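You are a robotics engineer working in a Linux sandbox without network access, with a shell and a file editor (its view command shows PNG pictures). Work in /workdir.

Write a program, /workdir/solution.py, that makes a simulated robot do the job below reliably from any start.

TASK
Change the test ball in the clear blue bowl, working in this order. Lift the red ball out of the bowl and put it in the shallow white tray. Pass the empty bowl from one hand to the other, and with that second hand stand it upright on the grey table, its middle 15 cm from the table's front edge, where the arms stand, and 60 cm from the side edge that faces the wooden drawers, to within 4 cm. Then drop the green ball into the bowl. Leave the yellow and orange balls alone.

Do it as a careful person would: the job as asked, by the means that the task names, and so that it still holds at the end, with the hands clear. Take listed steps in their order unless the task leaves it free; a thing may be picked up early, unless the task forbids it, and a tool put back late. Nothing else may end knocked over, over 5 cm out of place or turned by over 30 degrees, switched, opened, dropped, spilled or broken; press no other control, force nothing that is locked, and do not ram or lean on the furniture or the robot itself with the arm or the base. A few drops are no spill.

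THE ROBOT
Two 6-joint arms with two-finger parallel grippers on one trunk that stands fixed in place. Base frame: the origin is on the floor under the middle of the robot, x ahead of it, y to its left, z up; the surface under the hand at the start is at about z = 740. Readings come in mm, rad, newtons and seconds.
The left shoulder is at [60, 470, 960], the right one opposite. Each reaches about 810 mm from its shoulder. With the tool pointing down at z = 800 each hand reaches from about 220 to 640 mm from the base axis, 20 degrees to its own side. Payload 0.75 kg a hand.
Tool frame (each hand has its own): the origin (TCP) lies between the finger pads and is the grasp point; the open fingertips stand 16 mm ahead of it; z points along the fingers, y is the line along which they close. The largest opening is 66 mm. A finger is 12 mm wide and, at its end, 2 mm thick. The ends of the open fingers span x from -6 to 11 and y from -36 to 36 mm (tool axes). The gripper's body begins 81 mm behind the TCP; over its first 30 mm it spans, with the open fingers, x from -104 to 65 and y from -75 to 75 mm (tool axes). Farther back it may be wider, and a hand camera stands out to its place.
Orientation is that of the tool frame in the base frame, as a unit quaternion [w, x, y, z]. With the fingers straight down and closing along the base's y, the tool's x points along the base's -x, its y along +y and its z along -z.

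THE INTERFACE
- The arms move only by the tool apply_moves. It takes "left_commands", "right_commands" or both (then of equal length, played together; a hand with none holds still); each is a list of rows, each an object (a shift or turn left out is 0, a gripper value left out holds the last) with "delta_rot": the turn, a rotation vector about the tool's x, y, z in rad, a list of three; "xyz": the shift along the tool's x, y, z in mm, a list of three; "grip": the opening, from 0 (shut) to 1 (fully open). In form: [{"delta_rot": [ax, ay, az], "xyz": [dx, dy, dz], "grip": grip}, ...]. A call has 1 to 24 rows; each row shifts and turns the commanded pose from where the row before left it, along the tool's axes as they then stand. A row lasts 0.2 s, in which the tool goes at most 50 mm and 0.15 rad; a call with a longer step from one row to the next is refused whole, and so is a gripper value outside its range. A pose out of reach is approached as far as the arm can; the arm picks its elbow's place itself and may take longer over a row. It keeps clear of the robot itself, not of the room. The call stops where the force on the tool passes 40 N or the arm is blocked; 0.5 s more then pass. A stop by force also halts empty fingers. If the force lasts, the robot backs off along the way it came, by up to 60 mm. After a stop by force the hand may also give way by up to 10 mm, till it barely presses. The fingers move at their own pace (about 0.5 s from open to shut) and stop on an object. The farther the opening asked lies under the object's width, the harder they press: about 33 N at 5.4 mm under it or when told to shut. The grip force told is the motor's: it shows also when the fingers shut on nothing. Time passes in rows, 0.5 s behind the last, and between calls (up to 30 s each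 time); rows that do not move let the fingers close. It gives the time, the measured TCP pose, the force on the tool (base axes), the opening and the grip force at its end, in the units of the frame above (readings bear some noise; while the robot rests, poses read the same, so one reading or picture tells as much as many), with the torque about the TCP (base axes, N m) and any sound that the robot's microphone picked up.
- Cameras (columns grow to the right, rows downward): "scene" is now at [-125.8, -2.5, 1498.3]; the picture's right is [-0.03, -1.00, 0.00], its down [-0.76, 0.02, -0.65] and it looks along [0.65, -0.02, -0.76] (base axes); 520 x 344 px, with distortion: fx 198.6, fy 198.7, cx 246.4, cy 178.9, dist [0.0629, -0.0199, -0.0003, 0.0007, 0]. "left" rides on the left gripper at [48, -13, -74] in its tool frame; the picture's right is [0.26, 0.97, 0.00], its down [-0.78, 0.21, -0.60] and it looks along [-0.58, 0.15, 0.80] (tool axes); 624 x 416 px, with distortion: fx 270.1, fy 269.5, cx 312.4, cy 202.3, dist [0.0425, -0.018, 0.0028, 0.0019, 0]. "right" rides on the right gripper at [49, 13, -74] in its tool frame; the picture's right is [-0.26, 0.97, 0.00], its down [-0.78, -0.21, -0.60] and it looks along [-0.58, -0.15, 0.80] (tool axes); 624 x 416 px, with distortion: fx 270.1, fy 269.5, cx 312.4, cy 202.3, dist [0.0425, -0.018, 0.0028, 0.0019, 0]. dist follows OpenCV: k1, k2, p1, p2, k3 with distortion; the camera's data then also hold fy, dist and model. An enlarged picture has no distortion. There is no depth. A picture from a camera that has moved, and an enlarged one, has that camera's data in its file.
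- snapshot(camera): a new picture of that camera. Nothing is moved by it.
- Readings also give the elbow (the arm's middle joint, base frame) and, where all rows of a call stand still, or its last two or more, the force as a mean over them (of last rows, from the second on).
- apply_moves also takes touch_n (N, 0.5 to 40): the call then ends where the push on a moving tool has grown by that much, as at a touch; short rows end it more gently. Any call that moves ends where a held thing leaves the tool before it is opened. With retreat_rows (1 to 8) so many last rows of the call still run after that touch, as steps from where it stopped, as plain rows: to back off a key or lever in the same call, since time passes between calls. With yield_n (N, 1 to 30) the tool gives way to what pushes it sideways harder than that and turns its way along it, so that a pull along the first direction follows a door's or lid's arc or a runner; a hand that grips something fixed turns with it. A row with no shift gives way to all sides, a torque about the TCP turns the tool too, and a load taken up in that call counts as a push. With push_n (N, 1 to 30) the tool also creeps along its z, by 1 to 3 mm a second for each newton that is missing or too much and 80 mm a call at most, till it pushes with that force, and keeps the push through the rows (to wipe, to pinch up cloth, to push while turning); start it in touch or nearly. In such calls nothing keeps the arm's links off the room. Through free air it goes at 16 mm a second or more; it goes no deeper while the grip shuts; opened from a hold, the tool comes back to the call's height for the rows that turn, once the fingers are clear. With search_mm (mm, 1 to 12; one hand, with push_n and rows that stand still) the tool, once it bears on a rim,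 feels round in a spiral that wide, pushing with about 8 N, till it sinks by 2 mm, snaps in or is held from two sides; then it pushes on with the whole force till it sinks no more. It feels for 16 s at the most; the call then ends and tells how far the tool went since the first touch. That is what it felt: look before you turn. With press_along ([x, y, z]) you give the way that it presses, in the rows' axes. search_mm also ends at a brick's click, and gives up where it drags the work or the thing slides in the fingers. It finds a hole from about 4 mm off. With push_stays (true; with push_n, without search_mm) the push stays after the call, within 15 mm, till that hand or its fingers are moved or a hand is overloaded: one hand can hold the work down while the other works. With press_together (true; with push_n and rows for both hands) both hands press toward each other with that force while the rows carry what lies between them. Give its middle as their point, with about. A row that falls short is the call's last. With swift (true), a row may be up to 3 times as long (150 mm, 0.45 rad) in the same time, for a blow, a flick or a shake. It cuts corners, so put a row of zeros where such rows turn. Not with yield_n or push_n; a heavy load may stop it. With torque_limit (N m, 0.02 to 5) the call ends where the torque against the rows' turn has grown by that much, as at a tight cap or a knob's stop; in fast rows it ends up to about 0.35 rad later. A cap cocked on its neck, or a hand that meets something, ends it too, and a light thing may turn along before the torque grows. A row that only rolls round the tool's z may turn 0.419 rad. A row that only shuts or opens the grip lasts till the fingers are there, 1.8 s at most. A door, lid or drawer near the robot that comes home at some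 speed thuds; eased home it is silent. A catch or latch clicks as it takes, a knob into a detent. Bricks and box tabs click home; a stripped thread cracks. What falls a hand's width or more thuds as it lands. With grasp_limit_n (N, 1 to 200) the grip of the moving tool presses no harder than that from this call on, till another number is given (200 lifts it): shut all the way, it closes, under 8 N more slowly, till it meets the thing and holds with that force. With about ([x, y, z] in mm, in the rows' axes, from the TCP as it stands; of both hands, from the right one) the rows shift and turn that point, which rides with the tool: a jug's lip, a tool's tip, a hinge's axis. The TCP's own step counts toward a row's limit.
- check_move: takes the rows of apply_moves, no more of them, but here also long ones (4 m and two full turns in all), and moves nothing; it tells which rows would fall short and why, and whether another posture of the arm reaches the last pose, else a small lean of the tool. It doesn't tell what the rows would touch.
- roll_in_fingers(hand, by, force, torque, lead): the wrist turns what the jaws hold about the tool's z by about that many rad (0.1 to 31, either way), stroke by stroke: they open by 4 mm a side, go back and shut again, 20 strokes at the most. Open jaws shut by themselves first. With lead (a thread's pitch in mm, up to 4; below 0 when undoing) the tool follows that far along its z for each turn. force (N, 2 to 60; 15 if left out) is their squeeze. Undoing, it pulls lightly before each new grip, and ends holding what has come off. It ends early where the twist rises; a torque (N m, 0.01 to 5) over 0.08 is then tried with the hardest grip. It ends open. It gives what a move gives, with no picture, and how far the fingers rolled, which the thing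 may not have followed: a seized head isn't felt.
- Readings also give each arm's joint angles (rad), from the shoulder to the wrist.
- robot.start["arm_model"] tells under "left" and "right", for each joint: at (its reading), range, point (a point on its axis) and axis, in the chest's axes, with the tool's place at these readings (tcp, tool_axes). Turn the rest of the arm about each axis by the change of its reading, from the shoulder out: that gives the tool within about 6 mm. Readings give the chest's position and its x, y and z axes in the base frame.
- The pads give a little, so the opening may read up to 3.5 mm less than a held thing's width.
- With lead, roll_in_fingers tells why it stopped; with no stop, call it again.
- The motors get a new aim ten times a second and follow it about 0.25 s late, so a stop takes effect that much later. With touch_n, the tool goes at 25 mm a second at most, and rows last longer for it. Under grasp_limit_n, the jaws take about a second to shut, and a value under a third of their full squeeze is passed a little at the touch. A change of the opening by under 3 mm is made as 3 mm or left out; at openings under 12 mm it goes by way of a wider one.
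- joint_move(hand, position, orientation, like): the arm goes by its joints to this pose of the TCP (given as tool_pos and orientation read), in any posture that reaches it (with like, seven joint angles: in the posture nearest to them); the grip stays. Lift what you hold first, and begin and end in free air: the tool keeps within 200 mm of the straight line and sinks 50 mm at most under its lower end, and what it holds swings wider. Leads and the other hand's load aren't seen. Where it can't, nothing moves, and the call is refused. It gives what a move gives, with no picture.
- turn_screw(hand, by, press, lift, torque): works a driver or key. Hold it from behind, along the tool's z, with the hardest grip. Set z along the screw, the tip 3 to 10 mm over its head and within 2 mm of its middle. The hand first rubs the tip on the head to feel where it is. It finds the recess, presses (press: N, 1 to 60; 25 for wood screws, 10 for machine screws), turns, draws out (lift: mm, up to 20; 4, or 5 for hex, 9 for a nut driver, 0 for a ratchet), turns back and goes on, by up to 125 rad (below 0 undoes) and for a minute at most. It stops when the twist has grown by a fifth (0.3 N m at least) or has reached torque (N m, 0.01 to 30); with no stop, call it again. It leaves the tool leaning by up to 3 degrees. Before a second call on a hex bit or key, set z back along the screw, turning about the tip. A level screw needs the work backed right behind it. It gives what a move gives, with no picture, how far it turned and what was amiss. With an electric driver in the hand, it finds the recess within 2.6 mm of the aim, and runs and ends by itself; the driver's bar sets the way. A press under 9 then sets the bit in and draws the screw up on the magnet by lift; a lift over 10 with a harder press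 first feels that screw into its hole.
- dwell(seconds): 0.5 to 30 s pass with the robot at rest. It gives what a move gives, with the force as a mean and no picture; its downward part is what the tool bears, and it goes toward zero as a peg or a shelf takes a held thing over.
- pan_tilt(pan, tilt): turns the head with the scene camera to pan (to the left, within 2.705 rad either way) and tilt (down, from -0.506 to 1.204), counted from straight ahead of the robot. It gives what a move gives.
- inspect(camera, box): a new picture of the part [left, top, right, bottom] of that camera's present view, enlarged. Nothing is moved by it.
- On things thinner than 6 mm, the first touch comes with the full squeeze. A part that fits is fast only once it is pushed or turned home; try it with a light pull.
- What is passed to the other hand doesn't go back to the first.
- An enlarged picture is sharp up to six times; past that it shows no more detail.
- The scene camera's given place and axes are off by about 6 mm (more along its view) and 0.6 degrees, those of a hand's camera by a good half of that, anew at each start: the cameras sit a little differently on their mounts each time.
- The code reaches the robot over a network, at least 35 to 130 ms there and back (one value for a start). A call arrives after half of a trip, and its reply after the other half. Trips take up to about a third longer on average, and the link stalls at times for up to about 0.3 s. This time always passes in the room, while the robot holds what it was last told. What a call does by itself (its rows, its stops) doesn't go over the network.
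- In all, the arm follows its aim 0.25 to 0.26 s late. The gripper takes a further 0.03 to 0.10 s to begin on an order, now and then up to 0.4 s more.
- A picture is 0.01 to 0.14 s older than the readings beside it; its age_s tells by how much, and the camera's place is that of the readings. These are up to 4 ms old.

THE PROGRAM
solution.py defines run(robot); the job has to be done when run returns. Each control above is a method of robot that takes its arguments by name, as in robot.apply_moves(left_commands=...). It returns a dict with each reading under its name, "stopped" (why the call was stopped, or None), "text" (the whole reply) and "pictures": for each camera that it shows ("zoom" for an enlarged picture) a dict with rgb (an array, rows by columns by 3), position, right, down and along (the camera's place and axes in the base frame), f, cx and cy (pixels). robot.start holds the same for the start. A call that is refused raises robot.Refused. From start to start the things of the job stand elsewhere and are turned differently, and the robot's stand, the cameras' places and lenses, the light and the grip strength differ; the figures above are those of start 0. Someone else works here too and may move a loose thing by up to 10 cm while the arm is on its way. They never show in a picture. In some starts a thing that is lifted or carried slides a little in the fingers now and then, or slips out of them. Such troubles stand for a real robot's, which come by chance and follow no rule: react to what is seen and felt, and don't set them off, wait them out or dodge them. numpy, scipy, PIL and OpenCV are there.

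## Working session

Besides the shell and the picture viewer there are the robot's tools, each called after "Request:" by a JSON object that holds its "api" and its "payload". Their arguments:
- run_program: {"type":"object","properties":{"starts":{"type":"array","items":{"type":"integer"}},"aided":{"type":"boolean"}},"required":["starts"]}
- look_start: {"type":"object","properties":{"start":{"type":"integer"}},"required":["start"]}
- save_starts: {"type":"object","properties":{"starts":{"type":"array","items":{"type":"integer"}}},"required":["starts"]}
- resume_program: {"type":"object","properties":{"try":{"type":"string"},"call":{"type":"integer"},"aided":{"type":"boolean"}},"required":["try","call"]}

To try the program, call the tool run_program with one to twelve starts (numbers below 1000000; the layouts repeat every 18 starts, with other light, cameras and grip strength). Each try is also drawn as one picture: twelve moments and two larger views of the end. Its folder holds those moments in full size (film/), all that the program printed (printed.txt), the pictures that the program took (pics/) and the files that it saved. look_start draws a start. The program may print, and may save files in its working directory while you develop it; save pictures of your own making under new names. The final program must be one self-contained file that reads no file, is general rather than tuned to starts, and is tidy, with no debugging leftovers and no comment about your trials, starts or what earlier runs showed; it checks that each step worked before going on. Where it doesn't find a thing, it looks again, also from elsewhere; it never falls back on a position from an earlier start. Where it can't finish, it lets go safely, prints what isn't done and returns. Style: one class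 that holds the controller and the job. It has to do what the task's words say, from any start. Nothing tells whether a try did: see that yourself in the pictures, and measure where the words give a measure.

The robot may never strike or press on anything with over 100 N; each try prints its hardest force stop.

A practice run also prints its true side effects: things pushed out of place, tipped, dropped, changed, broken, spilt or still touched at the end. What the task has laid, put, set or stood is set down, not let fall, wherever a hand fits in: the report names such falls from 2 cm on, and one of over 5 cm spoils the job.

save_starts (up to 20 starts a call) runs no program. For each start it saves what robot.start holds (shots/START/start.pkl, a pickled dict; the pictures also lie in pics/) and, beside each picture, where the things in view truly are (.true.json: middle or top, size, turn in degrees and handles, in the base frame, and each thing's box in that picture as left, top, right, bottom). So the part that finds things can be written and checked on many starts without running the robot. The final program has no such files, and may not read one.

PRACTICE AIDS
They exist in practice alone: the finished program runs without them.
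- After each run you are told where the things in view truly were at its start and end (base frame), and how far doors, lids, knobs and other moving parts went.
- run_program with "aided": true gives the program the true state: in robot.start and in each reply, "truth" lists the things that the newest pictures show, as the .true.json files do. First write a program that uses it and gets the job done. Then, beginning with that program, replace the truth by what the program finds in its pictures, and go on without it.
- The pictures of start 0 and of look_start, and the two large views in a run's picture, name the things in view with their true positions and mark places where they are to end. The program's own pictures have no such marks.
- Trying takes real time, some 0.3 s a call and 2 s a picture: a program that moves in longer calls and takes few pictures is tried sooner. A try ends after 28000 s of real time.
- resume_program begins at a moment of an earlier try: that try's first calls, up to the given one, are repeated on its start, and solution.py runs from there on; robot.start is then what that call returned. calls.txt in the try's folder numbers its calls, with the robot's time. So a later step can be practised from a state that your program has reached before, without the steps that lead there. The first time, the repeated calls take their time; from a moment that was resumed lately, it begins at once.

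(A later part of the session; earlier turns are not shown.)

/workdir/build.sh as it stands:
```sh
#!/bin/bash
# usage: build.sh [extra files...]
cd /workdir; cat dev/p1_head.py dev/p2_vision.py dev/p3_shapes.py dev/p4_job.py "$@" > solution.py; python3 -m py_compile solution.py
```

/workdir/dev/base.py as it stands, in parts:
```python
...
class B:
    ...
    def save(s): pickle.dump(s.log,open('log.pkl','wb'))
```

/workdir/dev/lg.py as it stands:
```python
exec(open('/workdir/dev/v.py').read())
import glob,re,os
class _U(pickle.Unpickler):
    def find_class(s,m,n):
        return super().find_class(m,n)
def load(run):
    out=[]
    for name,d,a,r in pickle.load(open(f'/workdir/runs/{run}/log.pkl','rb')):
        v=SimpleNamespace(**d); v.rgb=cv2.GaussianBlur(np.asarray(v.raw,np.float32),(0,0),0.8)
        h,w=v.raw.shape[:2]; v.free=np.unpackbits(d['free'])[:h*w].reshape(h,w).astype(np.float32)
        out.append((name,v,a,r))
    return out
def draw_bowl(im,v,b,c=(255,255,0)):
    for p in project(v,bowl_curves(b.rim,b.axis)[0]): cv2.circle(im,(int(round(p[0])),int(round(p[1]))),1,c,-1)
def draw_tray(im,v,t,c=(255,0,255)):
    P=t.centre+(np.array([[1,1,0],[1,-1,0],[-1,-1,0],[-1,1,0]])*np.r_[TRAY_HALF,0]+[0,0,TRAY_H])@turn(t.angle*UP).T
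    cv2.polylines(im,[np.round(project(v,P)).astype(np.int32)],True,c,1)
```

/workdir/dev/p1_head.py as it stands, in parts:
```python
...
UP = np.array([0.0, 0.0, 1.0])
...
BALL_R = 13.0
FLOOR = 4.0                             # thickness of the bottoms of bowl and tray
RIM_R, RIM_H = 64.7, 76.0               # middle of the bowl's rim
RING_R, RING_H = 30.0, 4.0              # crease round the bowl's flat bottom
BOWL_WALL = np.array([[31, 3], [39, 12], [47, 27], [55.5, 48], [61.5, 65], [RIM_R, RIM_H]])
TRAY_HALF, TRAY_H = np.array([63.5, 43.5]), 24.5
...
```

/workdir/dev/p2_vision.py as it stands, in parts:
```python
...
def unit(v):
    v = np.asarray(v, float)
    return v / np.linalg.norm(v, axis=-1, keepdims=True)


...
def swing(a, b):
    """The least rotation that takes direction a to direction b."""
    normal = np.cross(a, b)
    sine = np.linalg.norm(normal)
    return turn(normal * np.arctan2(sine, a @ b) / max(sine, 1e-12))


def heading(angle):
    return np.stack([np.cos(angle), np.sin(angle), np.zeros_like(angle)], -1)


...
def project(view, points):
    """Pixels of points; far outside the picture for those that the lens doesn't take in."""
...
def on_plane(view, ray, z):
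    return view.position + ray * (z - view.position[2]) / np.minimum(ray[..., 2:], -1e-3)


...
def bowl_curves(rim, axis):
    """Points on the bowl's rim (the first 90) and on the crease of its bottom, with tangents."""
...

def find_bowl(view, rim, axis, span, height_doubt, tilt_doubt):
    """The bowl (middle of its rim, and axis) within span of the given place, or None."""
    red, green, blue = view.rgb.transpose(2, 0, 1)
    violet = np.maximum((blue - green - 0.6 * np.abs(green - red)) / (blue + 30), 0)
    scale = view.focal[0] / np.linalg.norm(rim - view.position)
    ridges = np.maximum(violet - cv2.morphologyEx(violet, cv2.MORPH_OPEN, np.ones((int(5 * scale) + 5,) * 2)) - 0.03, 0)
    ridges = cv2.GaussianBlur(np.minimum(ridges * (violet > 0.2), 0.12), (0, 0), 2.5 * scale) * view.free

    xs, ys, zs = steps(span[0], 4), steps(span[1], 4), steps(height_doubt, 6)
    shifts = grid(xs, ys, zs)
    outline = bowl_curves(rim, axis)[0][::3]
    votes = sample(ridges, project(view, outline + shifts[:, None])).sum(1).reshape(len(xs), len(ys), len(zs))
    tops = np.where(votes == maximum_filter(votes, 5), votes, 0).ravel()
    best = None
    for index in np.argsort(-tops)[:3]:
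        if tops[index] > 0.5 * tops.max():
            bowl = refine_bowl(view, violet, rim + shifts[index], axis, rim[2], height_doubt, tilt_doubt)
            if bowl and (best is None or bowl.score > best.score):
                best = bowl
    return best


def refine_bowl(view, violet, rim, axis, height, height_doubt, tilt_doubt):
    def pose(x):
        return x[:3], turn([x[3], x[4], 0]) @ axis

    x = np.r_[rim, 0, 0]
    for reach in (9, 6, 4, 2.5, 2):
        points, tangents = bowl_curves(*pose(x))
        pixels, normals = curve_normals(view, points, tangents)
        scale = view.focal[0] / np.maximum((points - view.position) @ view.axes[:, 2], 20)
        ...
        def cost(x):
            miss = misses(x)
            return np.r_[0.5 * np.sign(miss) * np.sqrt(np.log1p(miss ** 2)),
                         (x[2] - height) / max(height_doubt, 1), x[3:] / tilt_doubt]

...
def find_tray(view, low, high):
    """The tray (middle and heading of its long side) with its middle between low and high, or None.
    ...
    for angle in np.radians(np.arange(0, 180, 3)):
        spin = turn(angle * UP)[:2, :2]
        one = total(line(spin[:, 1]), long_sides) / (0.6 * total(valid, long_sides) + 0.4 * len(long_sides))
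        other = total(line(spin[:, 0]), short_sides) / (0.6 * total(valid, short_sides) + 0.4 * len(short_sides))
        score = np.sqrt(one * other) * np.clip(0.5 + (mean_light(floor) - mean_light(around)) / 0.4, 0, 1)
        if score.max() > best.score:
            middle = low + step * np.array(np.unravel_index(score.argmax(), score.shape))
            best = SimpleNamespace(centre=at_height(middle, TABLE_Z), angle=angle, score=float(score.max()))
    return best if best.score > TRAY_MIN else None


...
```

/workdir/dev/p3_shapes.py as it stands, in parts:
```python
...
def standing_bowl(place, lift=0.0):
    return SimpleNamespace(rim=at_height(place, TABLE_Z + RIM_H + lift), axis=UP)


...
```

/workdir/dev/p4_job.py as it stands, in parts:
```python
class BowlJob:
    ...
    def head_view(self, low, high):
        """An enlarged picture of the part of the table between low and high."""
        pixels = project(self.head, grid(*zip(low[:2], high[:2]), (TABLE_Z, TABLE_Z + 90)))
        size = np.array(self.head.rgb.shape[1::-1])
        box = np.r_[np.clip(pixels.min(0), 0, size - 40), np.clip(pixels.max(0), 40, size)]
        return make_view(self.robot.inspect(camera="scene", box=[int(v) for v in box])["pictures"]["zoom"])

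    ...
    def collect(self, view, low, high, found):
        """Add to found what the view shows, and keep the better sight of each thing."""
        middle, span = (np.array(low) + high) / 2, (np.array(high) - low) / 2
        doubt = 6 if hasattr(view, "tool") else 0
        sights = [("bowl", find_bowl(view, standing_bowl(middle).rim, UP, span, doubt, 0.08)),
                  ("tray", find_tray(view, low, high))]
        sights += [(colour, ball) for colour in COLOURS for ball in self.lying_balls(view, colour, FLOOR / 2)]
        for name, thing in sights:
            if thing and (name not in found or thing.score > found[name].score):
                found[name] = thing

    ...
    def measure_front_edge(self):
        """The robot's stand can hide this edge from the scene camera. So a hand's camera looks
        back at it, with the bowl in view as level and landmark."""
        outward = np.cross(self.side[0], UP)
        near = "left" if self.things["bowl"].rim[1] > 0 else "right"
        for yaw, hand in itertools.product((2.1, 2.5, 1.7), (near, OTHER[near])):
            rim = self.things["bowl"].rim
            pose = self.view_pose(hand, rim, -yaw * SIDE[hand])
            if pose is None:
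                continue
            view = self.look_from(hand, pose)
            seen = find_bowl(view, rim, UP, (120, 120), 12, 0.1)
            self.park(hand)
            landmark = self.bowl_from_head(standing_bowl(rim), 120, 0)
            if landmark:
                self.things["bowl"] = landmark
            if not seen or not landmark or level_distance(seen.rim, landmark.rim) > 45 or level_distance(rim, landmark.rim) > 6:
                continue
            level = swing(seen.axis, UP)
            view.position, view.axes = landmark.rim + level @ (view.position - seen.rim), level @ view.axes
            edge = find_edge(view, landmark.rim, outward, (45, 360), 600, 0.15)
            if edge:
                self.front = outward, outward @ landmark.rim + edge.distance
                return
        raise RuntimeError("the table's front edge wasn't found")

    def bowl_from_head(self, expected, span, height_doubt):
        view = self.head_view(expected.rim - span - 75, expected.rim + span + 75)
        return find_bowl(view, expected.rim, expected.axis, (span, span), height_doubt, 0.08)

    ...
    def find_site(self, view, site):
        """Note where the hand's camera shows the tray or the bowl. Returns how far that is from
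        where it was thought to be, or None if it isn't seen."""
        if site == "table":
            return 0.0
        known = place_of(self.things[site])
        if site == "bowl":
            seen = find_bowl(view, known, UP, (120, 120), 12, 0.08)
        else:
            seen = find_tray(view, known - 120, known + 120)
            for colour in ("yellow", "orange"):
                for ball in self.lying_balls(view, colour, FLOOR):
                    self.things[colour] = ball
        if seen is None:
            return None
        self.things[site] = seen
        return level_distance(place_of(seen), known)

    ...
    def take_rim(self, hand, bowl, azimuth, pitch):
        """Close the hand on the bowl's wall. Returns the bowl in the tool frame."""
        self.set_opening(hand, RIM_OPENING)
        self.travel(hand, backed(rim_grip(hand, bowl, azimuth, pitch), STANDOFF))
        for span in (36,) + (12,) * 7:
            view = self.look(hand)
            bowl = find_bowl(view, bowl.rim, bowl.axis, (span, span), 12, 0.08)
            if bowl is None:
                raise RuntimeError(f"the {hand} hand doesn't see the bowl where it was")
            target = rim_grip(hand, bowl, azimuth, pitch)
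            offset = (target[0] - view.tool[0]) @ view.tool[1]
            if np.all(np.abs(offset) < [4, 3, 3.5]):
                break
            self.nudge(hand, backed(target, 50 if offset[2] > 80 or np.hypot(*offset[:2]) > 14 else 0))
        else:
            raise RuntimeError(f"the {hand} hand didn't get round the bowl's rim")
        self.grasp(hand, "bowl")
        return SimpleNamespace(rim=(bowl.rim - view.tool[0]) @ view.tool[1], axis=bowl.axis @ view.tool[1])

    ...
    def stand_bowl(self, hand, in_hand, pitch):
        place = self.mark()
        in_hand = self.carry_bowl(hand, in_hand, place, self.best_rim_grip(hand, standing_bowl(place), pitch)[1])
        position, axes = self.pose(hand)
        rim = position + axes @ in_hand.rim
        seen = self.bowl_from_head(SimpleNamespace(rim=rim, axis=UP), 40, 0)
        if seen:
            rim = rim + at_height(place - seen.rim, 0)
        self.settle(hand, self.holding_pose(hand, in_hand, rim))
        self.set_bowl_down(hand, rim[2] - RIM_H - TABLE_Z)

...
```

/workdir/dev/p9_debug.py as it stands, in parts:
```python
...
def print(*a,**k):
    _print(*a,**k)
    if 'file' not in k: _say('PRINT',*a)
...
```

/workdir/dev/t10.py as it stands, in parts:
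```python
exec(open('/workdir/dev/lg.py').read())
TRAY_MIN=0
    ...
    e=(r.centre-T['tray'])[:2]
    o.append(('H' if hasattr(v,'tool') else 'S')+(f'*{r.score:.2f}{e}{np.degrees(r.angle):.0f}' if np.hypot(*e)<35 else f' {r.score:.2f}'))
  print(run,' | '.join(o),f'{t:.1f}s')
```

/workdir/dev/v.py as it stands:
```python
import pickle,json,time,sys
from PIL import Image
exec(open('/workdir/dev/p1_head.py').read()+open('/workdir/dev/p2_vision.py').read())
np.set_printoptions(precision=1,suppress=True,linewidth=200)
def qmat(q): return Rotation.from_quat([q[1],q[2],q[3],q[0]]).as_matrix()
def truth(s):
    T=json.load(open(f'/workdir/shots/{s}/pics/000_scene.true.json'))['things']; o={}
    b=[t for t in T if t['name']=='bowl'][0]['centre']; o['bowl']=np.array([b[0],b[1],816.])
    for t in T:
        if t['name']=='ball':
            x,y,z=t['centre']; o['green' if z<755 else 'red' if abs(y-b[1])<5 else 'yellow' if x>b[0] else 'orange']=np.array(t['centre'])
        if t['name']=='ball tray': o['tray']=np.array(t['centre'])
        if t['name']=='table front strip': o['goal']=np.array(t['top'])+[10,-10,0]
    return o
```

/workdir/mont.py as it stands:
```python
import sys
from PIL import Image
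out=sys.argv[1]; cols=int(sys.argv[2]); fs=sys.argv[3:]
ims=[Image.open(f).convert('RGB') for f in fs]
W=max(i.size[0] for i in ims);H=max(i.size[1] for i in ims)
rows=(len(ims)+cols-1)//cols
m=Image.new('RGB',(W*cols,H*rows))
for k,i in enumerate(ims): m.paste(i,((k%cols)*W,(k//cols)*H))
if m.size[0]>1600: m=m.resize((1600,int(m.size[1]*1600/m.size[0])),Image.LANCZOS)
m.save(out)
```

```bash
cd /workdir && cat > dev/t9.py <<'E'
exec(open('/workdir/dev/lg.py').read())
fs=[]
for s in (2,3):
  L=load(f'008_start{s}'); T=truth(s)
  for k,(n,v,a,r) in enumerate([x for x in L if x[0]=='find_bowl']):
    c=T['bowl']-[0,0,30]
    p=project(v,c)
    if not(30<p[0]<v.raw.shape[1]-30 and 30<p[1]<v.raw.shape[0]-30): continue
    sc=v.focal[0]/np.linalg.norm(c-v.position)
    R=int(95*sc); K=400/(2*R)
    M=np.array([[K,0,-(p[0]-R)*K],[0,K,-(p[1]-R)*K]])
    im=cv2.warpAffine(np.array(v.raw,np.uint8),M,(400,400),flags=cv2.INTER_CUBIC)
    if r:
        for q in project(v,bowl_curves(r.rim,r.axis)[0]):
            q=M@np.r_[q,1]; cv2.circle(im,(int(round(q[0])),int(round(q[1]))),1,(255,255,0),-1)
        cv2.putText(im,f'{r.score:.2f}',(5,20),0,0.6,(255,255,255))
    Image.fromarray(im).save(f'/tmp/a{s}_{k}.png'); fs.append(f'/tmp/a{s}_{k}.png')
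print(fs)
os.system('python3 mont.py /tmp/m.png 4 '+' '.join(fs))
E
python3 dev/t9.py
```

```text
['/tmp/a2_0.png', '/tmp/a2_1.png', '/tmp/a2_2.png', '/tmp/a2_3.png', '/tmp/a3_0.png', '/tmp/a3_1.png', '/tmp/a3_3.png', '/tmp/a3_4.png', '/tmp/a3_5.png', '/tmp/a3_6.png', '/tmp/a3_7.png', '/tmp/a3_8.png']
```

View /tmp/m.png

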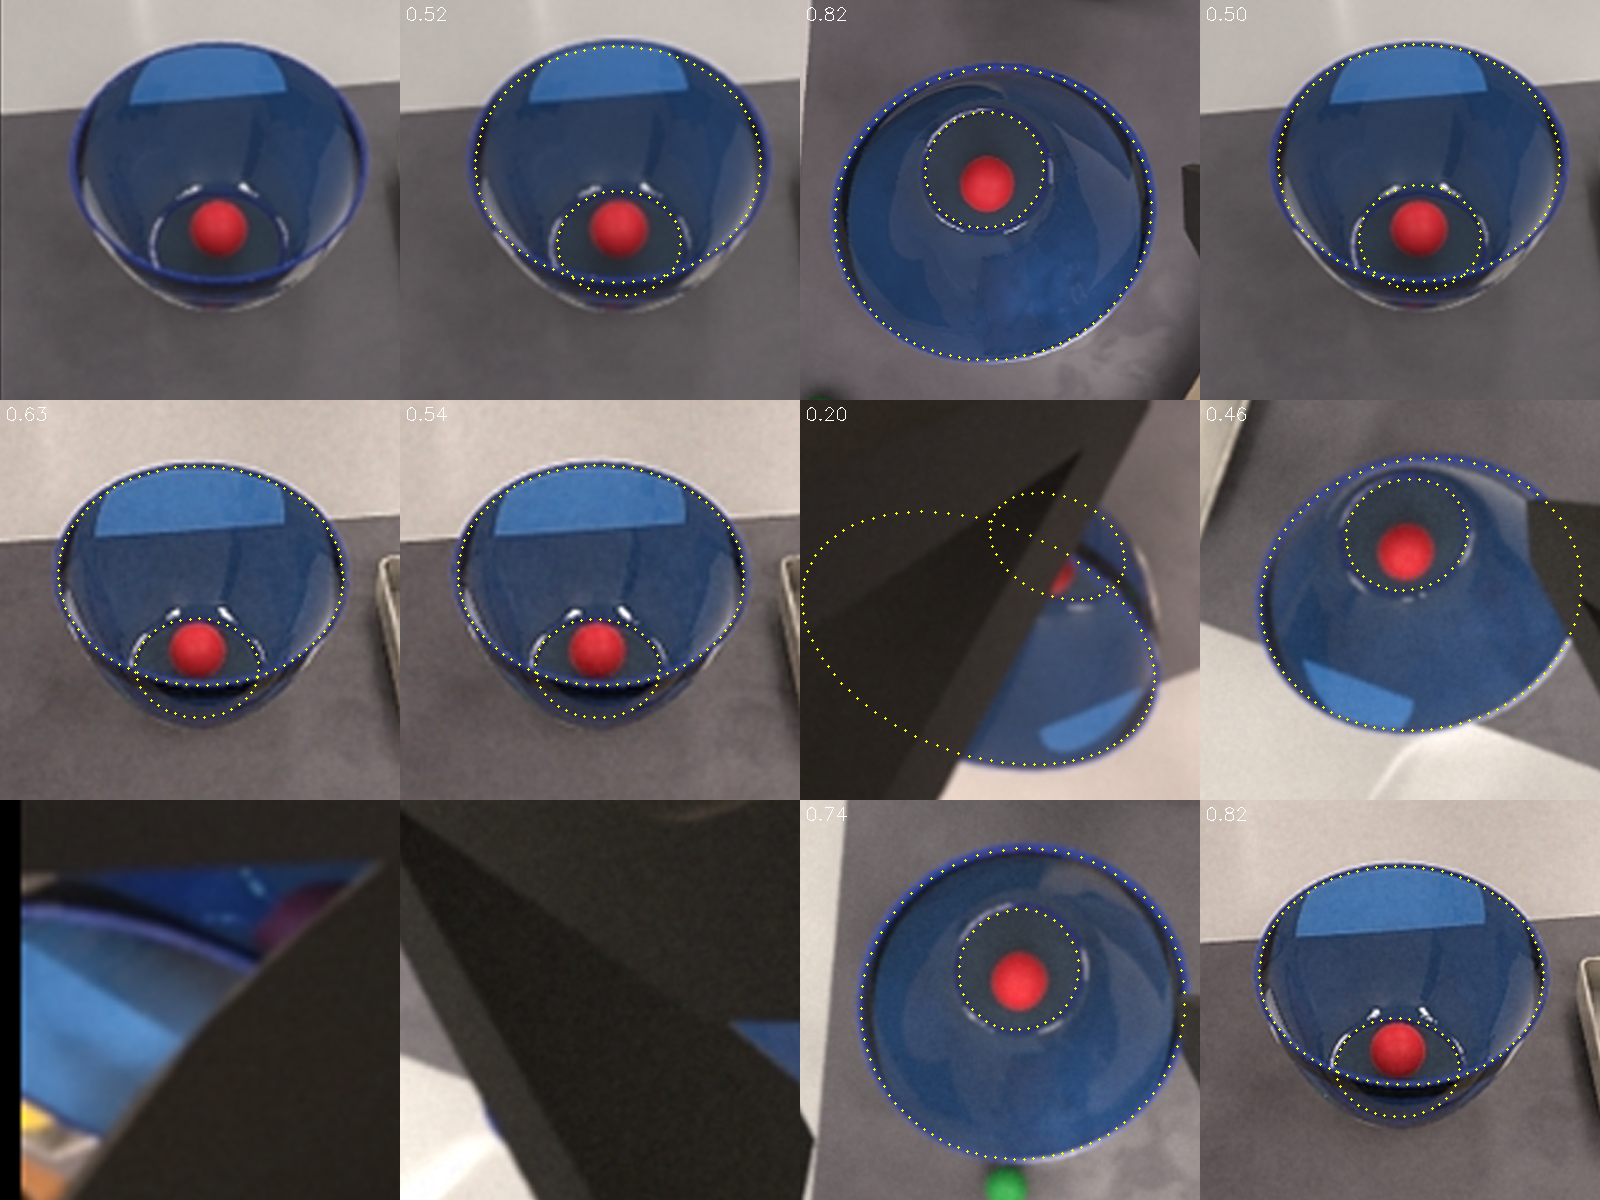

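```bash
cd /workdir && cat > dev/t11.py <<'E'
exec(open('/workdir/dev/lg.py').read())
runs=sys.argv[1:]
data=[]
for run in runs:
  s=int(run.split('start')[1]); L=load(run); T=truth(s%18)
  xs=[x for x in L if x[0]=='find_bowl']
  data.append((s,T,xs[-2][1],xs[-1][1],xs[-2][3],xs[-1][3]))
def viol(v):
    red, green, blue = v.rgb.transpose(2, 0, 1)
    return np.maximum((blue - green - 0.6 * np.abs(green - red)) / (blue + 30), 0)
print('scene: score by RIM_R')
for R in (64.7,65.5,66,66.5,67,67.5):
    RIM_R=R; o=[]
    for s,T,h,v,rh,rv in data:
        r=refine_bowl(v,viol(v),rv.rim,UP,816,0,0.08); 
        r2=refine_bowl(v,viol(v),rv.rim,UP,816,100,0.08)
        o.append((r.score if r else 0,r2.rim[2]-816,r2.axis[0]*57.3))
    print(R,np.round(np.array(o)[:,0]*100),np.array(o)[:,1],np.array(o).mean(0)*[100,1,1])
RIM_R=66
for RR in (30,31,32,33):
  for RH in (0,2,4,6,8):
    RING_R,RING_H=RR,RH; o=[]
    for s,T,h,v,rh,rv in data:
        r=refine_bowl(h,viol(h),rh.rim,rh.axis,816,100,0.2); o.append(r.score)
    print(RR,RH,np.round(np.array(o)*100),round(np.mean(o),3))
E
python3 dev/t11.py $(cd runs; ls -d 008*)
```

```text
scene: score by RIM_R
64.7 [87. 75. 51. 82. 69. 61. 55. 85. 75.] [ 8.8 11.7 21.1  6.8 13.5 15.8 24.3  5.7 13.8] [70.9 13.5 -0.6]
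65.5 [87. 78. 62. 82. 86. 81. 62. 86. 86.] [ 1.   3.9 14.  -1.3  5.8  8.  17.3 -2.5  6.3] [78.9  5.8 -0.5]
66 [88. 78. 82. 82. 85. 82. 81. 82. 85.] [-3.9 -1.4  9.1 -6.4  0.9  3.3 12.5 -8.   0.9] [82.8  0.8 -0.5]
66.5 [83. 78. 81. 73. 84. 81. 84. 74. 84.] [ -8.7  -6.8   4.2 -11.8  -3.8  -1.4   7.2 -13.1  -5.3] [80.2 -4.4 -0.4]
67 [71. 69. 80. 65. 82. 81. 84. 65. 78.] [-13.7 -12.6  -0.9 -16.5  -8.4  -6.2   2.  -18.1 -10.3] [75.  -9.4 -0.4]
67.5 [62. 67. 82. 58. 71. 68. 82. 57. 73.] [-18.4 -17.6  -6.3 -21.4 -13.3 -11.   -3.2 -22.9 -15.2] [ 69.  -14.4  -0.4]
30 0 [74. 65. 77. 67. 74. 79. 65. 71. 70.] 0.713
30 2 [74. 66. 80. 69. 75. 80. 65. 72. 71.] 0.725
30 4 [74. 68. 81. 69. 76. 79. 65. 72. 71.] 0.729
30 6 [75. 68. 85. 70. 76. 81. 71. 75. 72.] 0.747
30 8 [75. 73. 85. 75. 75. 85. 72. 77. 72.] 0.768
31 0 [75. 75. 84. 71. 79. 82. 71. 73. 74.] 0.76
31 2 [78. 82. 92. 81. 81. 90. 78. 78. 73.] 0.815
31 4 [86. 83. 96. 82. 86. 95. 80. 84. 75.] 0.853
31 6 [87. 83. 96. 82. 87. 96. 81. 86. 79.] 0.864
31 8 [87. 83. 96. 82. 84. 96. 81. 86. 79.] 0.861
32 0 [88. 83. 93. 82. 90. 92. 81. 87. 79.] 0.861
32 2 [88. 83. 95. 82. 90. 95. 80. 87. 79.] 0.866
32 4 [88. 82. 95. 83. 88. 95. 80. 87. 79.] 0.864
32 6 [87. 82. 95. 83. 88. 92. 80. 87. 80.] 0.861
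32 8 [85. 81. 93. 83. 85. 92. 80. 87. 78.] 0.85
33 0 [85. 77. 92. 80. 88. 85. 78. 84. 78.] 0.831
33 2 [84. 72. 88. 77. 81. 85. 71. 82. 78.] 0.796
33 4 [78. 68. 85. 76. 78. 82. 70. 79. 75.] 0.768
33 6 [74. 65. 85. 75. 77. 80. 71. 78. 71.] 0.75
33 8 [72. 66. 83. 72. 75. 77. 70. 75. 71.] 0.734
```

```bash
cd /workdir && python3 - <<'E'
def sub(f,a,b,n=1):
    s=open(f).read(); assert s.count(a)>=1,(f,a); open(f,'w').write(s.replace(a,b) if n==0 else s.replace(a,b,n))
sub('dev/p1_head.py','RIM_R, RIM_H = 64.7, 76.0','RIM_R, RIM_H = 66.0, 76.0')
sub('dev/p1_head.py','RING_R, RING_H = 30.0, 4.0','RING_R, RING_H = 31.5, 4.0')
sub('dev/p1_head.py','[RIM_R, RIM_H]])','[65, RIM_H]])')
sub('dev/p2_vision.py','TRAY_MIN','0.6')
sub('dev/p2_vision.py','''def find_bowl(view, rim, axis, span, height_doubt, tilt_doubt):
    """The bowl (middle of its rim, and axis) within span of the given place, or None."""''','''def find_bowl(view, rim, axis, span, height_doubt=12, tilt_doubt=0.08):
    """The bowl (middle of its rim, and axis) within span of the given place, or None."""''')
sub('dev/p2_vision.py','''def refine_bowl(''','''def find_bowl_at_height(view, rim, span):
    """The same for an upright bowl whose height is known better than the camera's."""
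    bowl = find_bowl(view, rim, UP, span)
    if bowl:
        bowl.rim = on_plane(view, unit(bowl.rim - view.position), rim[2])
    return bowl


def refine_bowl(''')
sub('dev/p2_vision.py','(x[2] - height) / max(height_doubt, 1)','(x[2] - height) / height_doubt')
f='dev/p4_job.py'
sub(f,'''        doubt = 6 if hasattr(view, "tool") else 0
        sights = [("bowl", find_bowl(view, standing_bowl(middle).rim, UP, span, doubt, 0.08)),
                  ("tray", find_tray(view, low, high))]''','''        sights = [("bowl", find_bowl_at_height(view, standing_bowl(middle).rim, span)), ("tray", find_tray(view, low, high))]''')
sub(f,'find_bowl(view, rim, UP, (120, 120), 12, 0.1)','find_bowl(view, rim, UP, (120, 120))')
sub(f,'self.bowl_from_head(standing_bowl(rim), 120, 0)','self.bowl_from_head(rim, 120)')
sub(f,'''    def bowl_from_head(self, expected, span, height_doubt):
        view = self.head_view(expected.rim - span - 75, expected.rim + span + 75)
        return find_bowl(view, expected.rim, expected.axis, (span, span), height_doubt, 0.08)''','''    def bowl_from_head(self, rim, span):
        return find_bowl_at_height(self.head_view(rim - span - 75, rim + span + 75), rim, (span, span))''')
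sub(f,'find_bowl(view, known, UP, (120, 120), 12, 0.08)','find_bowl(view, known, UP, (120, 120))')
sub(f,'find_bowl(view, bowl.rim, bowl.axis, (span, span), 12, 0.08)','find_bowl(view, bowl.rim, bowl.axis, (span, span))')
sub(f,'self.bowl_from_head(SimpleNamespace(rim=rim, axis=UP), 40, 0)','self.bowl_from_head(rim, 40)')
E
cat > dev/ed.py <<'E'
def sub(f,a,b,n=1):
    f='/workdir/dev/'+{'h':'p1_head.py','v':'p2_vision.py','s':'p3_shapes.py','j':'p4_job.py','d':'p9_debug.py'}.get(f,f)
    s=open(f).read(); assert s.count(a)>=1,(f,a)
    assert n==0 or s.count(a)==1,('many',a)
    open(f,'w').write(s.replace(a,b))
def cut(f,a,b,new):
    f='/workdir/dev/'+{'h':'p1_head.py','v':'p2_vision.py','s':'p3_shapes.py','j':'p4_job.py','d':'p9_debug.py'}.get(f,f)
    s=open(f).read(); i=s.index(a); k=s.index(b,i) if b else len(s)
    open(f,'w').write(s[:i]+new+s[k:])
E
./build.sh dev/p9_debug.py
```

```text
(no output)
```

Request:
{"api": "run_program", "payload": {"starts": [0], "aided": true}}

```text
start 0: the program ran to its end; ended at 686 s after 545 calls; force stops 0; side effects: bowl is still touched; picture: runs/009_start0/film.png
truly, at the start (base frame, mm): ball middle [410.0, 7.0, 757.0], turned -90.0 degrees; ball tray middle [410.0, -153.0, 752.0], turned -90.0 degrees; bowl middle [410.0, 7.0, 778.0], turned -90.0 degrees; table front strip top [370.0, 118.0, 740.0], turned -90.0 degrees; ball middle [463.0, 238.0, 753.0], turned -52.0 degrees; ball middle [392.0, -193.0, 757.0], turned -90.0 degrees; ball middle [428.0, -193.0, 757.0], turned -90.0 degrees
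truly, at the end (base frame, mm): ball middle [418.0, -128.0, 757.0], turned -53.0 degrees; ball tray middle [413.0, -155.0, 752.0], turned -90.0 degrees; bowl middle [372.0, 76.0, 805.0], turned -91.0 degrees; table front strip top [370.0, 118.0, 740.0], turned -90.0 degrees; ball middle [463.0, 238.0, 753.0], turned -52.0 degrees; ball middle [393.0, -193.0, 757.0], turned -90.0 degrees; ball middle [429.0, -193.0, 757.0], turned -90.0 degrees; plastic table sheet middle [725.0, 50.0, 741.0], its own corners [[509.0, 562.0, 740.0], [506.0, -480.0, 740.0], [954.0, -479.0, 740.0], [955.0, 387.0, 740.0]], 100% lying open
Setback: the bowl isn't seen in the right hand
Setback: the bowl isn't seen in the right hand
Setback: the bowl isn't seen in the right hand
Setback: the bowl isn't seen in the right hand
Setback: the right hand doesn't see the bowl where it was
Setback: the bowl isn't seen in the right hand
Setback: the bowl isn't seen in the right hand
Setback: the bowl isn't seen in the right hand
Setback: the bowl isn't seen in the right hand
Setback: the bowl isn't seen in the right hand
Setback: the bowl isn't seen in the right hand
Setback: the bowl isn't seen in the right hand
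Setback: the bowl isn't seen in the right hand
Setback: the bowl isn't seen in the right hand
Setback: the bowl isn't seen in the right hand
Setback: the bowl isn't seen in the right hand
Setback: the bowl isn't seen in the right hand
Setback: the bowl isn't seen in the right hand
Setback: the bowl isn't seen in the right hand
Not done: pass the bowl to the other hand; stand the bowl on its mark; drop the green ball into the bowl
```

```bash
cd /workdir && head -150 runs/009_start0/debug.txt | cut -c1-330
```

```text
[   0.0 #0]     fit_mount  -> [[ 47.  -13.6 -77. ] R(x[ 0.26  0.97 -0.  ] z[-0.58  0.15  0.8 ])] 0.1s 
[   0.0 #0]     fit_mount  -> [[ 50.1  14.2 -67.4] R(x[-0.25  0.97  0.  ] z[-0.57 -0.15  0.8 ])] 0.1s 
[   0.0 #1]       move left 8 pos [ 392.   339.1 1044.7] lag [ 2.  -0.9 -5.3] F [14.  -6.6  5. ] w 65.9  
[   0.0 #1]    TRUTH [('ball', [410.0, 7.0, 757.0], 0), ('ball t', [410.0, -153.0, 752.0], 0), ('bowl', [410.0, 7.0, 778.0], 0), ('ball', [463.0, 238.0, 753.0], 0), ('ball', [392.0, -193.0, 757.0], 0), ('ball', [428.0, -193.0, 757.0], 0)]
[   2.3 #2]       move right 10 pos [ 390.  -340.6 1048.1] lag [ 0.  -0.6 -1.9] F [8.3 4.3 6.4] w 65.9  
[   6.0 #5]     find_edge  -> <normal=[ -0.9 -57.3   0. ] distance=485.00 score=392.74> 0.4s 
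[   6.0 #5] survey []
[   6.0 #6]     find_bowl  -> <rim=[417.4  12.8 813.6] axis=[-0.4  0.1 57.3] score=0.49> 0.8s 
[   6.0 #6]     find_tray  -> <centre=[ 416. -148.  740.] angle=90.01 score=0.91> 0.3s 
[   6.0 #7]     find_bowl  -> <rim=[419.8  12.6 810.9] axis=[-0.5 -0.1 57.3] score=0.75> 0.4s 
[   6.0 #7]     find_tray  -> None 0.3s 
[   6.0 #7]    things {'bowl': '<rim=[415.7  12.4 816. ] axis=[-0.5 -0.1 57.3] score=0.75>', 'tray': '<centre=[ 416. -148.  740.] angle=90.01 score=0.91>', 'red': '<centre=[419.1  12.5 757. ] score=1.00>', 'orange': '<centre=[ 401.4 -188.   757. ] score=1.00>', 'yellow': '<centre=[ 437.9 -187.8  757. ] score=0.92>', 'green': '<c
[   6.0 #7] measure_front_edge []
[   6.0 #8]       move left 2 pos [ 391.5  339.6 1044.8] lag [ 1.5 -0.4 -5.2] F [ 9.5 -3.5  1.5] w 65.9  
[   9.5 #9]       move left 16 pos [428.5  80.3 974.3] lag [-0.5  1.7  3.2] F [-16.3  18.3  -5.8] w 65.9  
[  13.2 #10]     find_bowl  -> <rim=[402.8  17.8 813.5] axis=[-0.2 -1.9 57.3] score=0.88> 0.2s tool [428.   78.9 974.2]
[  13.2 #11]       move left 16 pos [ 392.3  336.9 1044.5] lag [ 2.3 -3.1 -5.5] F [16.2 -7.2  4.6] w 65.9  
[  17.2 #12]     find_bowl  -> <rim=[417.1  12.3 814.6] axis=[-0.3 -0.1 57.3] score=0.83> 0.2s 
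[  17.2 #12]     find_edge  -> <normal=[-56.9   6.4   0. ] distance=179.00 score=161.79> 0.2s tool [428.   78.9 974.2]
[  17.2 #12]    MARK [388.6 116.  740. ]
[  17.2 #12] shift_ball [red tray]
[  17.2 #12] ball_grip [left [419.1  12.5 757. ] red] => [8.04 R(x[-0.98  0.12 -0.13] z[ 0.13 -0.02 -0.99])] 0.2s
[  17.2 #12] ball_grip [right [419.1  12.5 757. ] red] => [9.46 R(x[-0.98 -0.15 -0.13] z[ 0.13  0.02 -0.99])] 0.2s
[  17.2 #12] ball_grip [left [ 412. -124.  757.] red] => [30.12 R(x[-0.69  0.39 -0.61] z[ 0.53 -0.3  -0.8 ])] 0.1s
[  17.2 #12] ball_grip [right [ 412. -124.  757.] red] => [1.02 R(x[-0.71 -0.7   0.  ] z[-0.09  0.09 -0.99])] 0.1s
[  17.2 #12] pick_ball [right red R(x[-0.98 -0.15 -0.13] z[ 0.13  0.02 -0.99])]
[  17.2 #13]       move right 2 pos [ 390.6 -341.2 1047.8] lag [ 0.6 -1.2 -2.2] F [8.3 2.4 5.5] w 41.9  
[  19.3 #14]       move right 15 pos [407.2  10.1 881. ] lag [ 0.4 -0.5  2.1] F [-18.2 -26.3  -3.3] w 41.9  
[  22.8 #15]     find_balls [red] -> [<centre=[406.9  16.1 760.2] score=1.00>] 0.0s tool [407.3  10.1 881.2]
[  22.8 #16]       move right 6 pos [403.9  17.7 828.1] lag [1.9 1.8 7.8] F [4.1 5.5 5. ] w 41.9  
[  24.6 #17]     find_balls [red] -> [<centre=[406.7  13.9 759.2] score=1.00>] 0.0s tool [404.   17.5 828.2]
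[  24.6 #18]       move right 5 pos [403.5  15.2 790.4] lag [-0.3  3.3  7.5] F [3.3 6.  4.6] w 41.9  
[  26.3 #19]     find_balls [red] -> [<centre=[406.5  12.4 759.1] score=1.00>] 0.0s tool [403.4  15.4 790.6]
[  26.3 #20]       move right 4 pos [407.6  11.2 763.5] lag [-1.7  2.1  4.2] F [ -8.7 -11.7   4.4] w 41.9  
[  27.8 #21]     find_balls [red] -> [<centre=[406.9  11.4 758.7] score=0.92>] 0.0s tool [408.   11.4 763.7]
[  27.8 #22]       move right 2 pos [409.5  11.5 765.3] lag [-1.1  2.   3.1] F [-17.2 -24.7   3.4] w 41.9  
[  28.8 #23]     find_balls [red] -> [<centre=[406.8  11.5 758.8] score=1.00>] 0.0s tool [409.3  11.6 765.6]
[  28.8 #23] grasp [right red]
[  28.8 #24]       move right 2 pos [410.2  10.9 765.2] lag [-0.4  1.4  3. ] F [ -9.7 -13.5   3.2] w 22.4  
[  28.8 #24]    TRUTH [('ball', [411.0, 6.0, 758.0], 3), ('bowl', [410.0, 6.0, 778.0], 0)]
[  30.0 #25]       move right 11 pos [397.9   4.1 842.4] lag [ -0.8  -4.7 -24. ] F [-1.4 -3.6 -9.2] w 22.4  
[  30.0 #25]    TRUTH [('ball', [398.0, -1.0, 835.0], 5)]
[  32.8 #25] put_ball [right tray]
[  32.8 #25] ball_grip [right [ 412. -124.  757.] red] => [1.02 R(x[-0.71 -0.7   0.  ] z[-0.09  0.09 -0.99])] 0.1s
[  32.8 #26]       move right 11 pos [ 422.  -131.2  855.3] lag [ -2.7   0.7 -13.3] F [17.3 15.1 -2.5] w 22.4  
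[  32.8 #26]    TRUTH [('ball', [421.0, -136.0, 848.0], 12)]
[  35.6 #27]     find_balls [red] -> [] 0.0s tool [ 422.2 -131.6  855.3]
[  35.6 #27] ball_in_hand  => [3.5 0.  7.5] 0.0s
[  35.6 #27]     find_tray  -> <centre=[ 410. -148.  740.] angle=90.01 score=0.68> 0.1s tool [ 422.2 -131.6  855.3]
[  35.6 #27]     find_balls [yellow] -> [<centre=[ 426.7 -187.7  756.6] score=1.00>] 0.0s tool [ 422.2 -131.6  855.3]
[  35.6 #27]     find_balls [orange] -> [<centre=[ 390.8 -186.7  757. ] score=0.58>] 0.0s tool [ 422.2 -131.6  855.3]
[  35.6 #28]       move right 5 pos [ 426.7 -125.5  833.6] lag [2.3 2.1 6.3] F [4.8 3.2 5.1] w 22.4  
[  35.6 #28]    TRUTH [('ball', [425.0, -129.0, 826.0], 8)]
[  37.4 #29]     find_balls [red] -> [] 0.0s tool [ 426.6 -126.   833.8]
[  37.4 #29] ball_in_hand  => [3.5 0.  7.5] 0.0s
[  37.4 #30]       move right 6 pos [ 418.5 -124.4  779.3] lag [2.1 1.4 5.3] F [-0.2 -1.   4.8] w 22.4  
[  37.4 #30]    TRUTH [('ball', [417.0, -128.0, 772.0], 11)]
[  39.2 #30] lower [right 14.86]
[  39.2 #31]       move right 2 pos [ 418.1 -124.7  775.6] lag [1.7 1.1 5.6] F [-1.4 -2.   4.5] w 22.4  
[  39.2 #31]    TRUTH [('ball', [417.0, -128.0, 769.0], 11)]
[  40.1 #32]       move right 2 pos [ 418.3 -124.4  770.8] lag [1.9 1.4 4.8] F [-1.4 -1.4  5.9] w 22.4  
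[  40.1 #32]    TRUTH [('ball', [416.0, -128.0, 764.0], 11)]
[  41.1 #33]       move right 2 pos [ 418.3 -124.4  767.9] lag [1.9 1.4 5.9] F [-0.7 -0.9  5.3] w 22.4  
[  41.1 #33]    TRUTH [('ball', [417.0, -128.0, 761.0], 11)]
[  42.0 #34]       move right 2 pos [ 418.4 -124.1  764.1] lag [2.  1.7 6.1] F [0.6 0.6 5.7] w 22.4  
[  42.0 #34]    TRUTH [('ball', [417.0, -128.0, 757.0], 11)]
[  43.0 #35]       move right 2 pos [ 418.8 -123.2  763. ] lag [2.4 2.6 9. ] F [0.8 0.  8.8] w 22.4  
[  43.0 #35]    TRUTH [('ball', [417.0, -127.0, 756.0], 10)]
[  44.0 #36]       move right 2 pos [ 419.5 -122.4  762.8] lag [ 3.1  3.4 12.8] F [-2.8 -3.3 13.4] w 22.4  
[  44.0 #36]    TRUTH [('ball', [417.0, -126.0, 756.0], 10), ('ball t', [411.0, -152.0, 752.0], 0), ('ball', [429.0, -192.0, 757.0], 0), ('ball', [393.0, -192.0, 757.0], 0)]
[  44.9 #37]       move right 2 pos [ 419.6 -122.3  762.8] lag [3.2 3.5 7.8] F [2.9 0.7 9.1] w 22.4  
[  45.9 #37] release [right 42.00]
[  45.9 #38]       move right 5 pos [ 419.  -121.6  763.4] lag [2.6 4.2 8.4] F [2.4 1.3 1. ] w 41.9  
[  45.9 #38]    TRUTH [('ball', [418.0, -127.0, 757.0], 9), ('ball t', [414.0, -154.0, 752.0], 0), ('ball', [430.0, -193.0, 757.0], 9), ('ball', [394.0, -193.0, 757.0], 9)]
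[  48.5 #39]       move right 11 pos [ 421.6 -132.5  846.3] lag [ -5.2  -1.7 -18.3] F [-2.6 -1.5 -9. ] w 42.2  
[  48.5 #39]    TRUTH [('ball', [418.0, -128.0, 757.0], 8), ('ball t', [413.0, -155.0, 752.0], 0), ('ball', [429.0, -193.0, 757.0], 9), ('ball', [393.0, -193.0, 757.0], 8)]
[  51.2 #39] survey []
[  51.2 #40]       move right 12 pos [ 391.5 -338.1 1042.3] lag [ 1.5  1.9 -7.7] F [14.8  6.   3.3] w 42.2  
[  54.2 #41]     find_bowl  -> <rim=[416.8  12.4 814.3] axis=[-0.5  0.3 57.3] score=0.51> 0.8s 
[  54.2 #41]     find_tray  -> <centre=[ 420. -132.  740.] angle=87.01 score=0.72> 0.4s 
[  54.2 #42]     find_bowl  -> <rim=[419.8  12.1 810.9] axis=[-0.6 -0.  57.3] score=0.75> 0.5s 
[  54.2 #42]     find_tray  -> None 0.3s 
[  54.2 #42]    things {'bowl': '<rim=[415.7  11.9 816. ] axis=[-0.6 -0.  57.3] score=0.75>', 'tray': '<centre=[ 420. -132.  740.] angle=87.01 score=0.72>', 'red': '<centre=[ 427.1 -122.6  757. ] score=1.00>', 'orange': '<centre=[ 402.9 -188.2  757. ] score=1.00>', 'yellow': '<centre=[ 439.3 -188.1  757. ] score=0.92>', 'green':
[  54.2 #42] plan_pass [] => [right 0.27 -0.27 [405.  40. 740.] -1.57] 0.1s
[  54.2 #42] take_rim [right <rim=[415.7  11.9 816. ] axis=[ 0.   0.  57.3]> -1.40 0.27]
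[  54.2 #43]       move right 2 pos [ 391.1 -339.4 1042.7] lag [ 1.1  0.6 -7.3] F [11.7  4.8  1.4] w 46.1  
[  57.3 #44]       move right 11 pos [404.1 -90.3 912.9] lag [-0.9 -3.5  1.6] F [ -9.8 -11.4   0.2] w 46.1  
[  60.1 #45]     find_bowl  -> <rim=[409.2  11.1 824.4] axis=[-0.6 -1.6 57.3] score=0.52> 0.1s tool [404.1 -90.  913.2]
[  60.1 #46]       move right 7 pos [411.9 -66.8 857.5] lag [-1.1 -2.9  1.3] F [-12.1 -12.8   2. ] w 46.1  
[  62.2 #47]     find_bowl  -> <rim=[408.8   8.6 823.3] axis=[-0.5 -1.4 57.3] score=0.54> 0.0s tool [411.8 -66.8 857.6]
[  62.2 #48]       move right 6 pos [423.5 -52.2 811. ] lag [-0.5 -2.7  1. ] F [ -9.7 -12.1   4.3] w 46.1  
[  64.0 #49]     find_bowl  -> <rim=[409.1   7.1 821.7] axis=[-0.5 -1.7 57.3] score=0.42> 0.1s tool [423.3 -52.2 811.2]
[  64.0 #49] grasp [right bowl]
[  64.0 #50]       move right 2 pos [423.8 -50.5 812. ] lag [-0.2 -1.   2. ] F [-8.1 -9.4  3.4] w 1.9  
[  64.0 #50]    TRUTH [('bowl', [412.0, 9.0, 780.0], 1)]
[  65.3 #51]       move right 7 pos [419.9 -54.8 844.3] lag [ -3.9  -4.3 -21.7] F [ -1.5  -1.7 -10.6] w 1.9  
[  65.3 #51]    TRUTH [('bowl', [408.0, 3.0, 811.0], 2)]
[  67.3 #52]    TRUTH [('bowl', [408.0, 4.0, 811.0], 2)]
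[  67.3 #52]     find_bowl  -> None 0.1s tool [419.8 -54.6 844.2]
[  67.3 #52]     find_bowl  -> None 0.1s tool [419.8 -54.6 844.2]
[  67.3 #52] PRINT Setback: the bowl isn't seen in the right hand
[  67.3 #52] free_hands []
[  67.3 #52] release [left 42.00]
[  67.3 #53]       move left 5 pos [ 389.7  339.6 1047.4] lag [-0.3 -0.4 -2.6] F [ 5.3 -2.2  3.7] w 41.9  
[  67.3 #53]    TRUTH [('bowl', [408.0, 4.0, 813.0], 2)]
[  69.2 #54]       move left 3 pos [ 389.   339.9 1053.6] lag [-0.7  0.3 -5.8] F [-6.1  1.4 -9.8] w 41.9  
[  69.2 #54]    TRUTH [('bowl', [409.0, 4.0, 813.0], 2)]
[  70.4 #55]       move left 2 pos [ 390.3  339.4 1048.8] lag [ 0.3 -0.6 -1.2] F [10.1 -3.9  6.3] w 41.9  
[  70.4 #55]    TRUTH [('bowl', [409.0, 5.0, 814.0], 2)]
[  71.3 #55] lower [right 42.60]
[  71.3 #56]       move right 4 pos [425.3 -48.9 843.8] lag [1.5 1.6 6.4] F [3.5 2.1 6.2] w 1.9  
[  71.3 #56]    TRUTH [('bowl', [415.0, 11.0, 812.0], 1)]
[  72.7 #57]       move right 4 pos [420.  -53.1 817.4] lag [1.  2.1 5.8] F [-0.8 -1.2  4.1] w 1.9  
[  72.7 #57]    TRUTH [('bowl', [408.0, 5.0, 785.0], 2)]
[  74.1 #58]       move right 2 pos [420.  -53.1 813.9] lag [1.  2.1 6.3] F [1.2 1.7 4.6] w 1.9  
[  74.1 #58]    TRUTH [('bowl', [408.0, 6.0, 781.0], 2)]
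[  75.0 #59]       move right 2 pos [420.6 -52.5 811.2] lag [1.6 2.7 7.6] F [0.3 0.5 6.7] w 1.9  
[  75.0 #59]    TRUTH [('bowl', [408.0, 6.0, 779.0], 2)]
[  76.0 #60]       move right 2 pos [421.4 -51.5 810.7] lag [ 2.4  3.7 11.1] F [1.1 2.6 8.1] w 1.9  
[  76.0 #60]    TRUTH [('bowl', [409.0, 8.0, 779.0], 2)]
[  76.9 #61]       move right 2 pos [422.2 -50.5 810.1] lag [ 3.2  4.7 14.5] F [-0.3 -1.1 11.2] w 1.9  
[  76.9 #61]    TRUTH [('bowl', [410.0, 9.0, 779.0], 2)]
[  77.9 #62]       move right 2 pos [422.3 -50.5 810.1] lag [3.3 4.7 9.5] F [-0.4 -0.4  6.1] w 1.9  
[  78.9 #62] release [right 46.00]
[  78.9 #63]       move right 5 pos [422.4 -50.6 810.3] lag [3.4 4.6 9.7] F [ 0.1 -1.6  0.4] w 45.8  
[  78.9 #63]    TRUTH [('bowl', [410.0, 10.0, 778.0], 0)]
[  81.5 #64]       move right 10 pos [404.7 -76.3 882. ] lag [ -0.6   2.1 -13.3] F [12.5 14.1 -4.3] w 45.8  
[  84.0 #65]       move right 12 pos [ 390.1 -338.9 1038.3] lag [  0.1   1.1 -11.7] F [-0.3  0.5 -9.6] w 45.8  
[  87.0 #65] survey []
[  87.0 #66]     find_bowl  -> <rim=[416.   16.  814.7] axis=[-0.4  0.1 57.3] score=0.48> 0.8s 
[  87.0 #66]     find_tray  -> <centre=[ 420. -130.  740.] angle=90.01 score=0.70> 0.3s 
[  87.0 #67]     find_bowl  -> <rim=[419.6  15.6 810.6] axis=[-0.5  0.  57.3] score=0.83> 0.8s 
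[  87.0 #67]     find_tray  -> None 0.4s 
[  87.0 #67]    things {'bowl': '<rim=[415.2  15.4 816. ] axis=[-0.5  0.  57.3] score=0.83>', 'tray': '<centre=[ 420. -130.  740.] angle=90.01 score=0.70>', 'red': '<centre=[ 427.1 -122.6  757. ] score=1.00>', 'orange': '<centre=[ 403.  -188.2  757. ] score=1.00>', 'yellow': '<centre=[ 439.2 -188.   757. ] score=0.92>', 'green':
[  87.0 #67] plan_pass [] => [right 0.27 -0.27 [405.  40. 740.] -1.57] 0.1s
[  87.0 #67] take_rim [right <rim=[415.2  15.4 816. ] axis=[ 0.   0.  57.3]> -1.40 0.27]
[  87.0 #68]       move right 2 pos [ 390.6 -339.2 1039.7] lag [  0.6   0.8 -10.3] F [ 2.2  0.5 -6.4] w 45.8  
[  90.4 #69]       move right 11 pos [402.7 -86.1 913. ] lag [-1.8 -2.8  1.7] F [-10.3 -12.5  -0.6] w 45.8  
[  93.2 #70]     find_bowl  -> <rim=[408.8  14.6 824.4] axis=[-0.6 -1.5 57.3] score=0.50> 0.1s tool [402.9 -86.  913.1]
[  93.2 #71]       move right 7 pos [412.5 -64.  857.2] lag [-1.  -2.9  1.1] F [-10.4 -12.9   3. ] w 45.8  
[  95.2 #72]     find_bowl  -> <rim=[408.1  12.2 823.3] axis=[-0.6 -1.4 57.3] score=0.50> 0.0s tool [412.6 -63.7 857.1]
[  95.2 #73]       move right 6 pos [422.4 -47.6 812.2] lag [-0.8 -1.7  1.9] F [ -8.9 -11.3   4.5] w 45.8  
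[  97.1 #74]     find_bowl  -> <rim=[408.7  10.8 821.6] axis=[-0.6 -1.7 57.3] score=0.41> 0.1s tool [422.5 -47.2 812.2]
[  97.1 #75]       move right 2 pos [422.5 -46.7 811.2] lag [-1.1  1.7  3.7] F [-5.6 -5.9  4.9] w 45.8  
[  98.2 #76]     find_bowl  -> <rim=[408.8  10.6 821.6] axis=[-0.4 -1.7 57.3] score=0.42> 0.1s tool [422.4 -46.7 811.1]
[  98.2 #77]       move right 2 pos [424.1 -48.4 810.8] lag [0.1 3.6 5.1] F [0.3 0.5 5.8] w 45.8  
[  99.2 #78]     find_bowl  -> <rim=[408.7  10.7 821.7] axis=[-0.6 -1.7 57.3] score=0.38> 0.1s tool [424.  -48.2 810.8]
[  99.2 #78] grasp [right bowl]
[  99.2 #79]       move right 2 pos [424.4 -49.9 809.6] lag [0.4 2.1 3.9] F [-0.5 -0.8  4.4] w 1.9  
[  99.2 #79]    TRUTH [('bowl', [410.0, 9.0, 779.0], 1)]
```

```bash
cd /workdir && cat > dev/show.py <<'E'
exec(open('/workdir/dev/lg.py').read())
run=sys.argv[1]; calls=[int(c) for c in sys.argv[2:]]
L=load(run); fs=[]
for c in calls:
    xs=[x for x in L if x[1].call==c]
    if not xs: print('none',c); continue
    v=xs[0][1]; im=np.array(v.raw,np.uint8).copy()
    cs=cv2.findContours((v.free<0.5).astype(np.uint8),cv2.RETR_LIST,cv2.CHAIN_APPROX_NONE)[0]
    cv2.drawContours(im,cs,-1,(0,255,255),1)
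    for n,v,a,r in xs:
        if n=='find_bowl':
            if r: draw_bowl(im,v,r)
            else: draw_bowl(im,v,SimpleNamespace(rim=a[0],axis=a[1]),(255,0,0))
        if n=='find_tray' and r: draw_tray(im,v,r)
        if n=='find_balls':
            for b in r:
                ring=heading(np.linspace(0,6.28,24))@swing(UP,b.ray).T
                for p in project(v,b.centre+ring*BALL_R): cv2.circle(im,(int(round(p[0])),int(round(p[1]))),1,(255,255,255),-1)
    cv2.putText(im,str(c),(5,20),0,0.6,(255,255,0))
    Image.fromarray(im).save(f'/tmp/s{c}.png'); fs.append(f'/tmp/s{c}.png')
os.system(f'python3 /workdir/mont.py /tmp/m.png {2 if len(fs)<5 else 3} '+' '.join(fs))
E
python3 dev/show.py 009_start0 10 23 27 45 49 52
```

```text
(no output)
```

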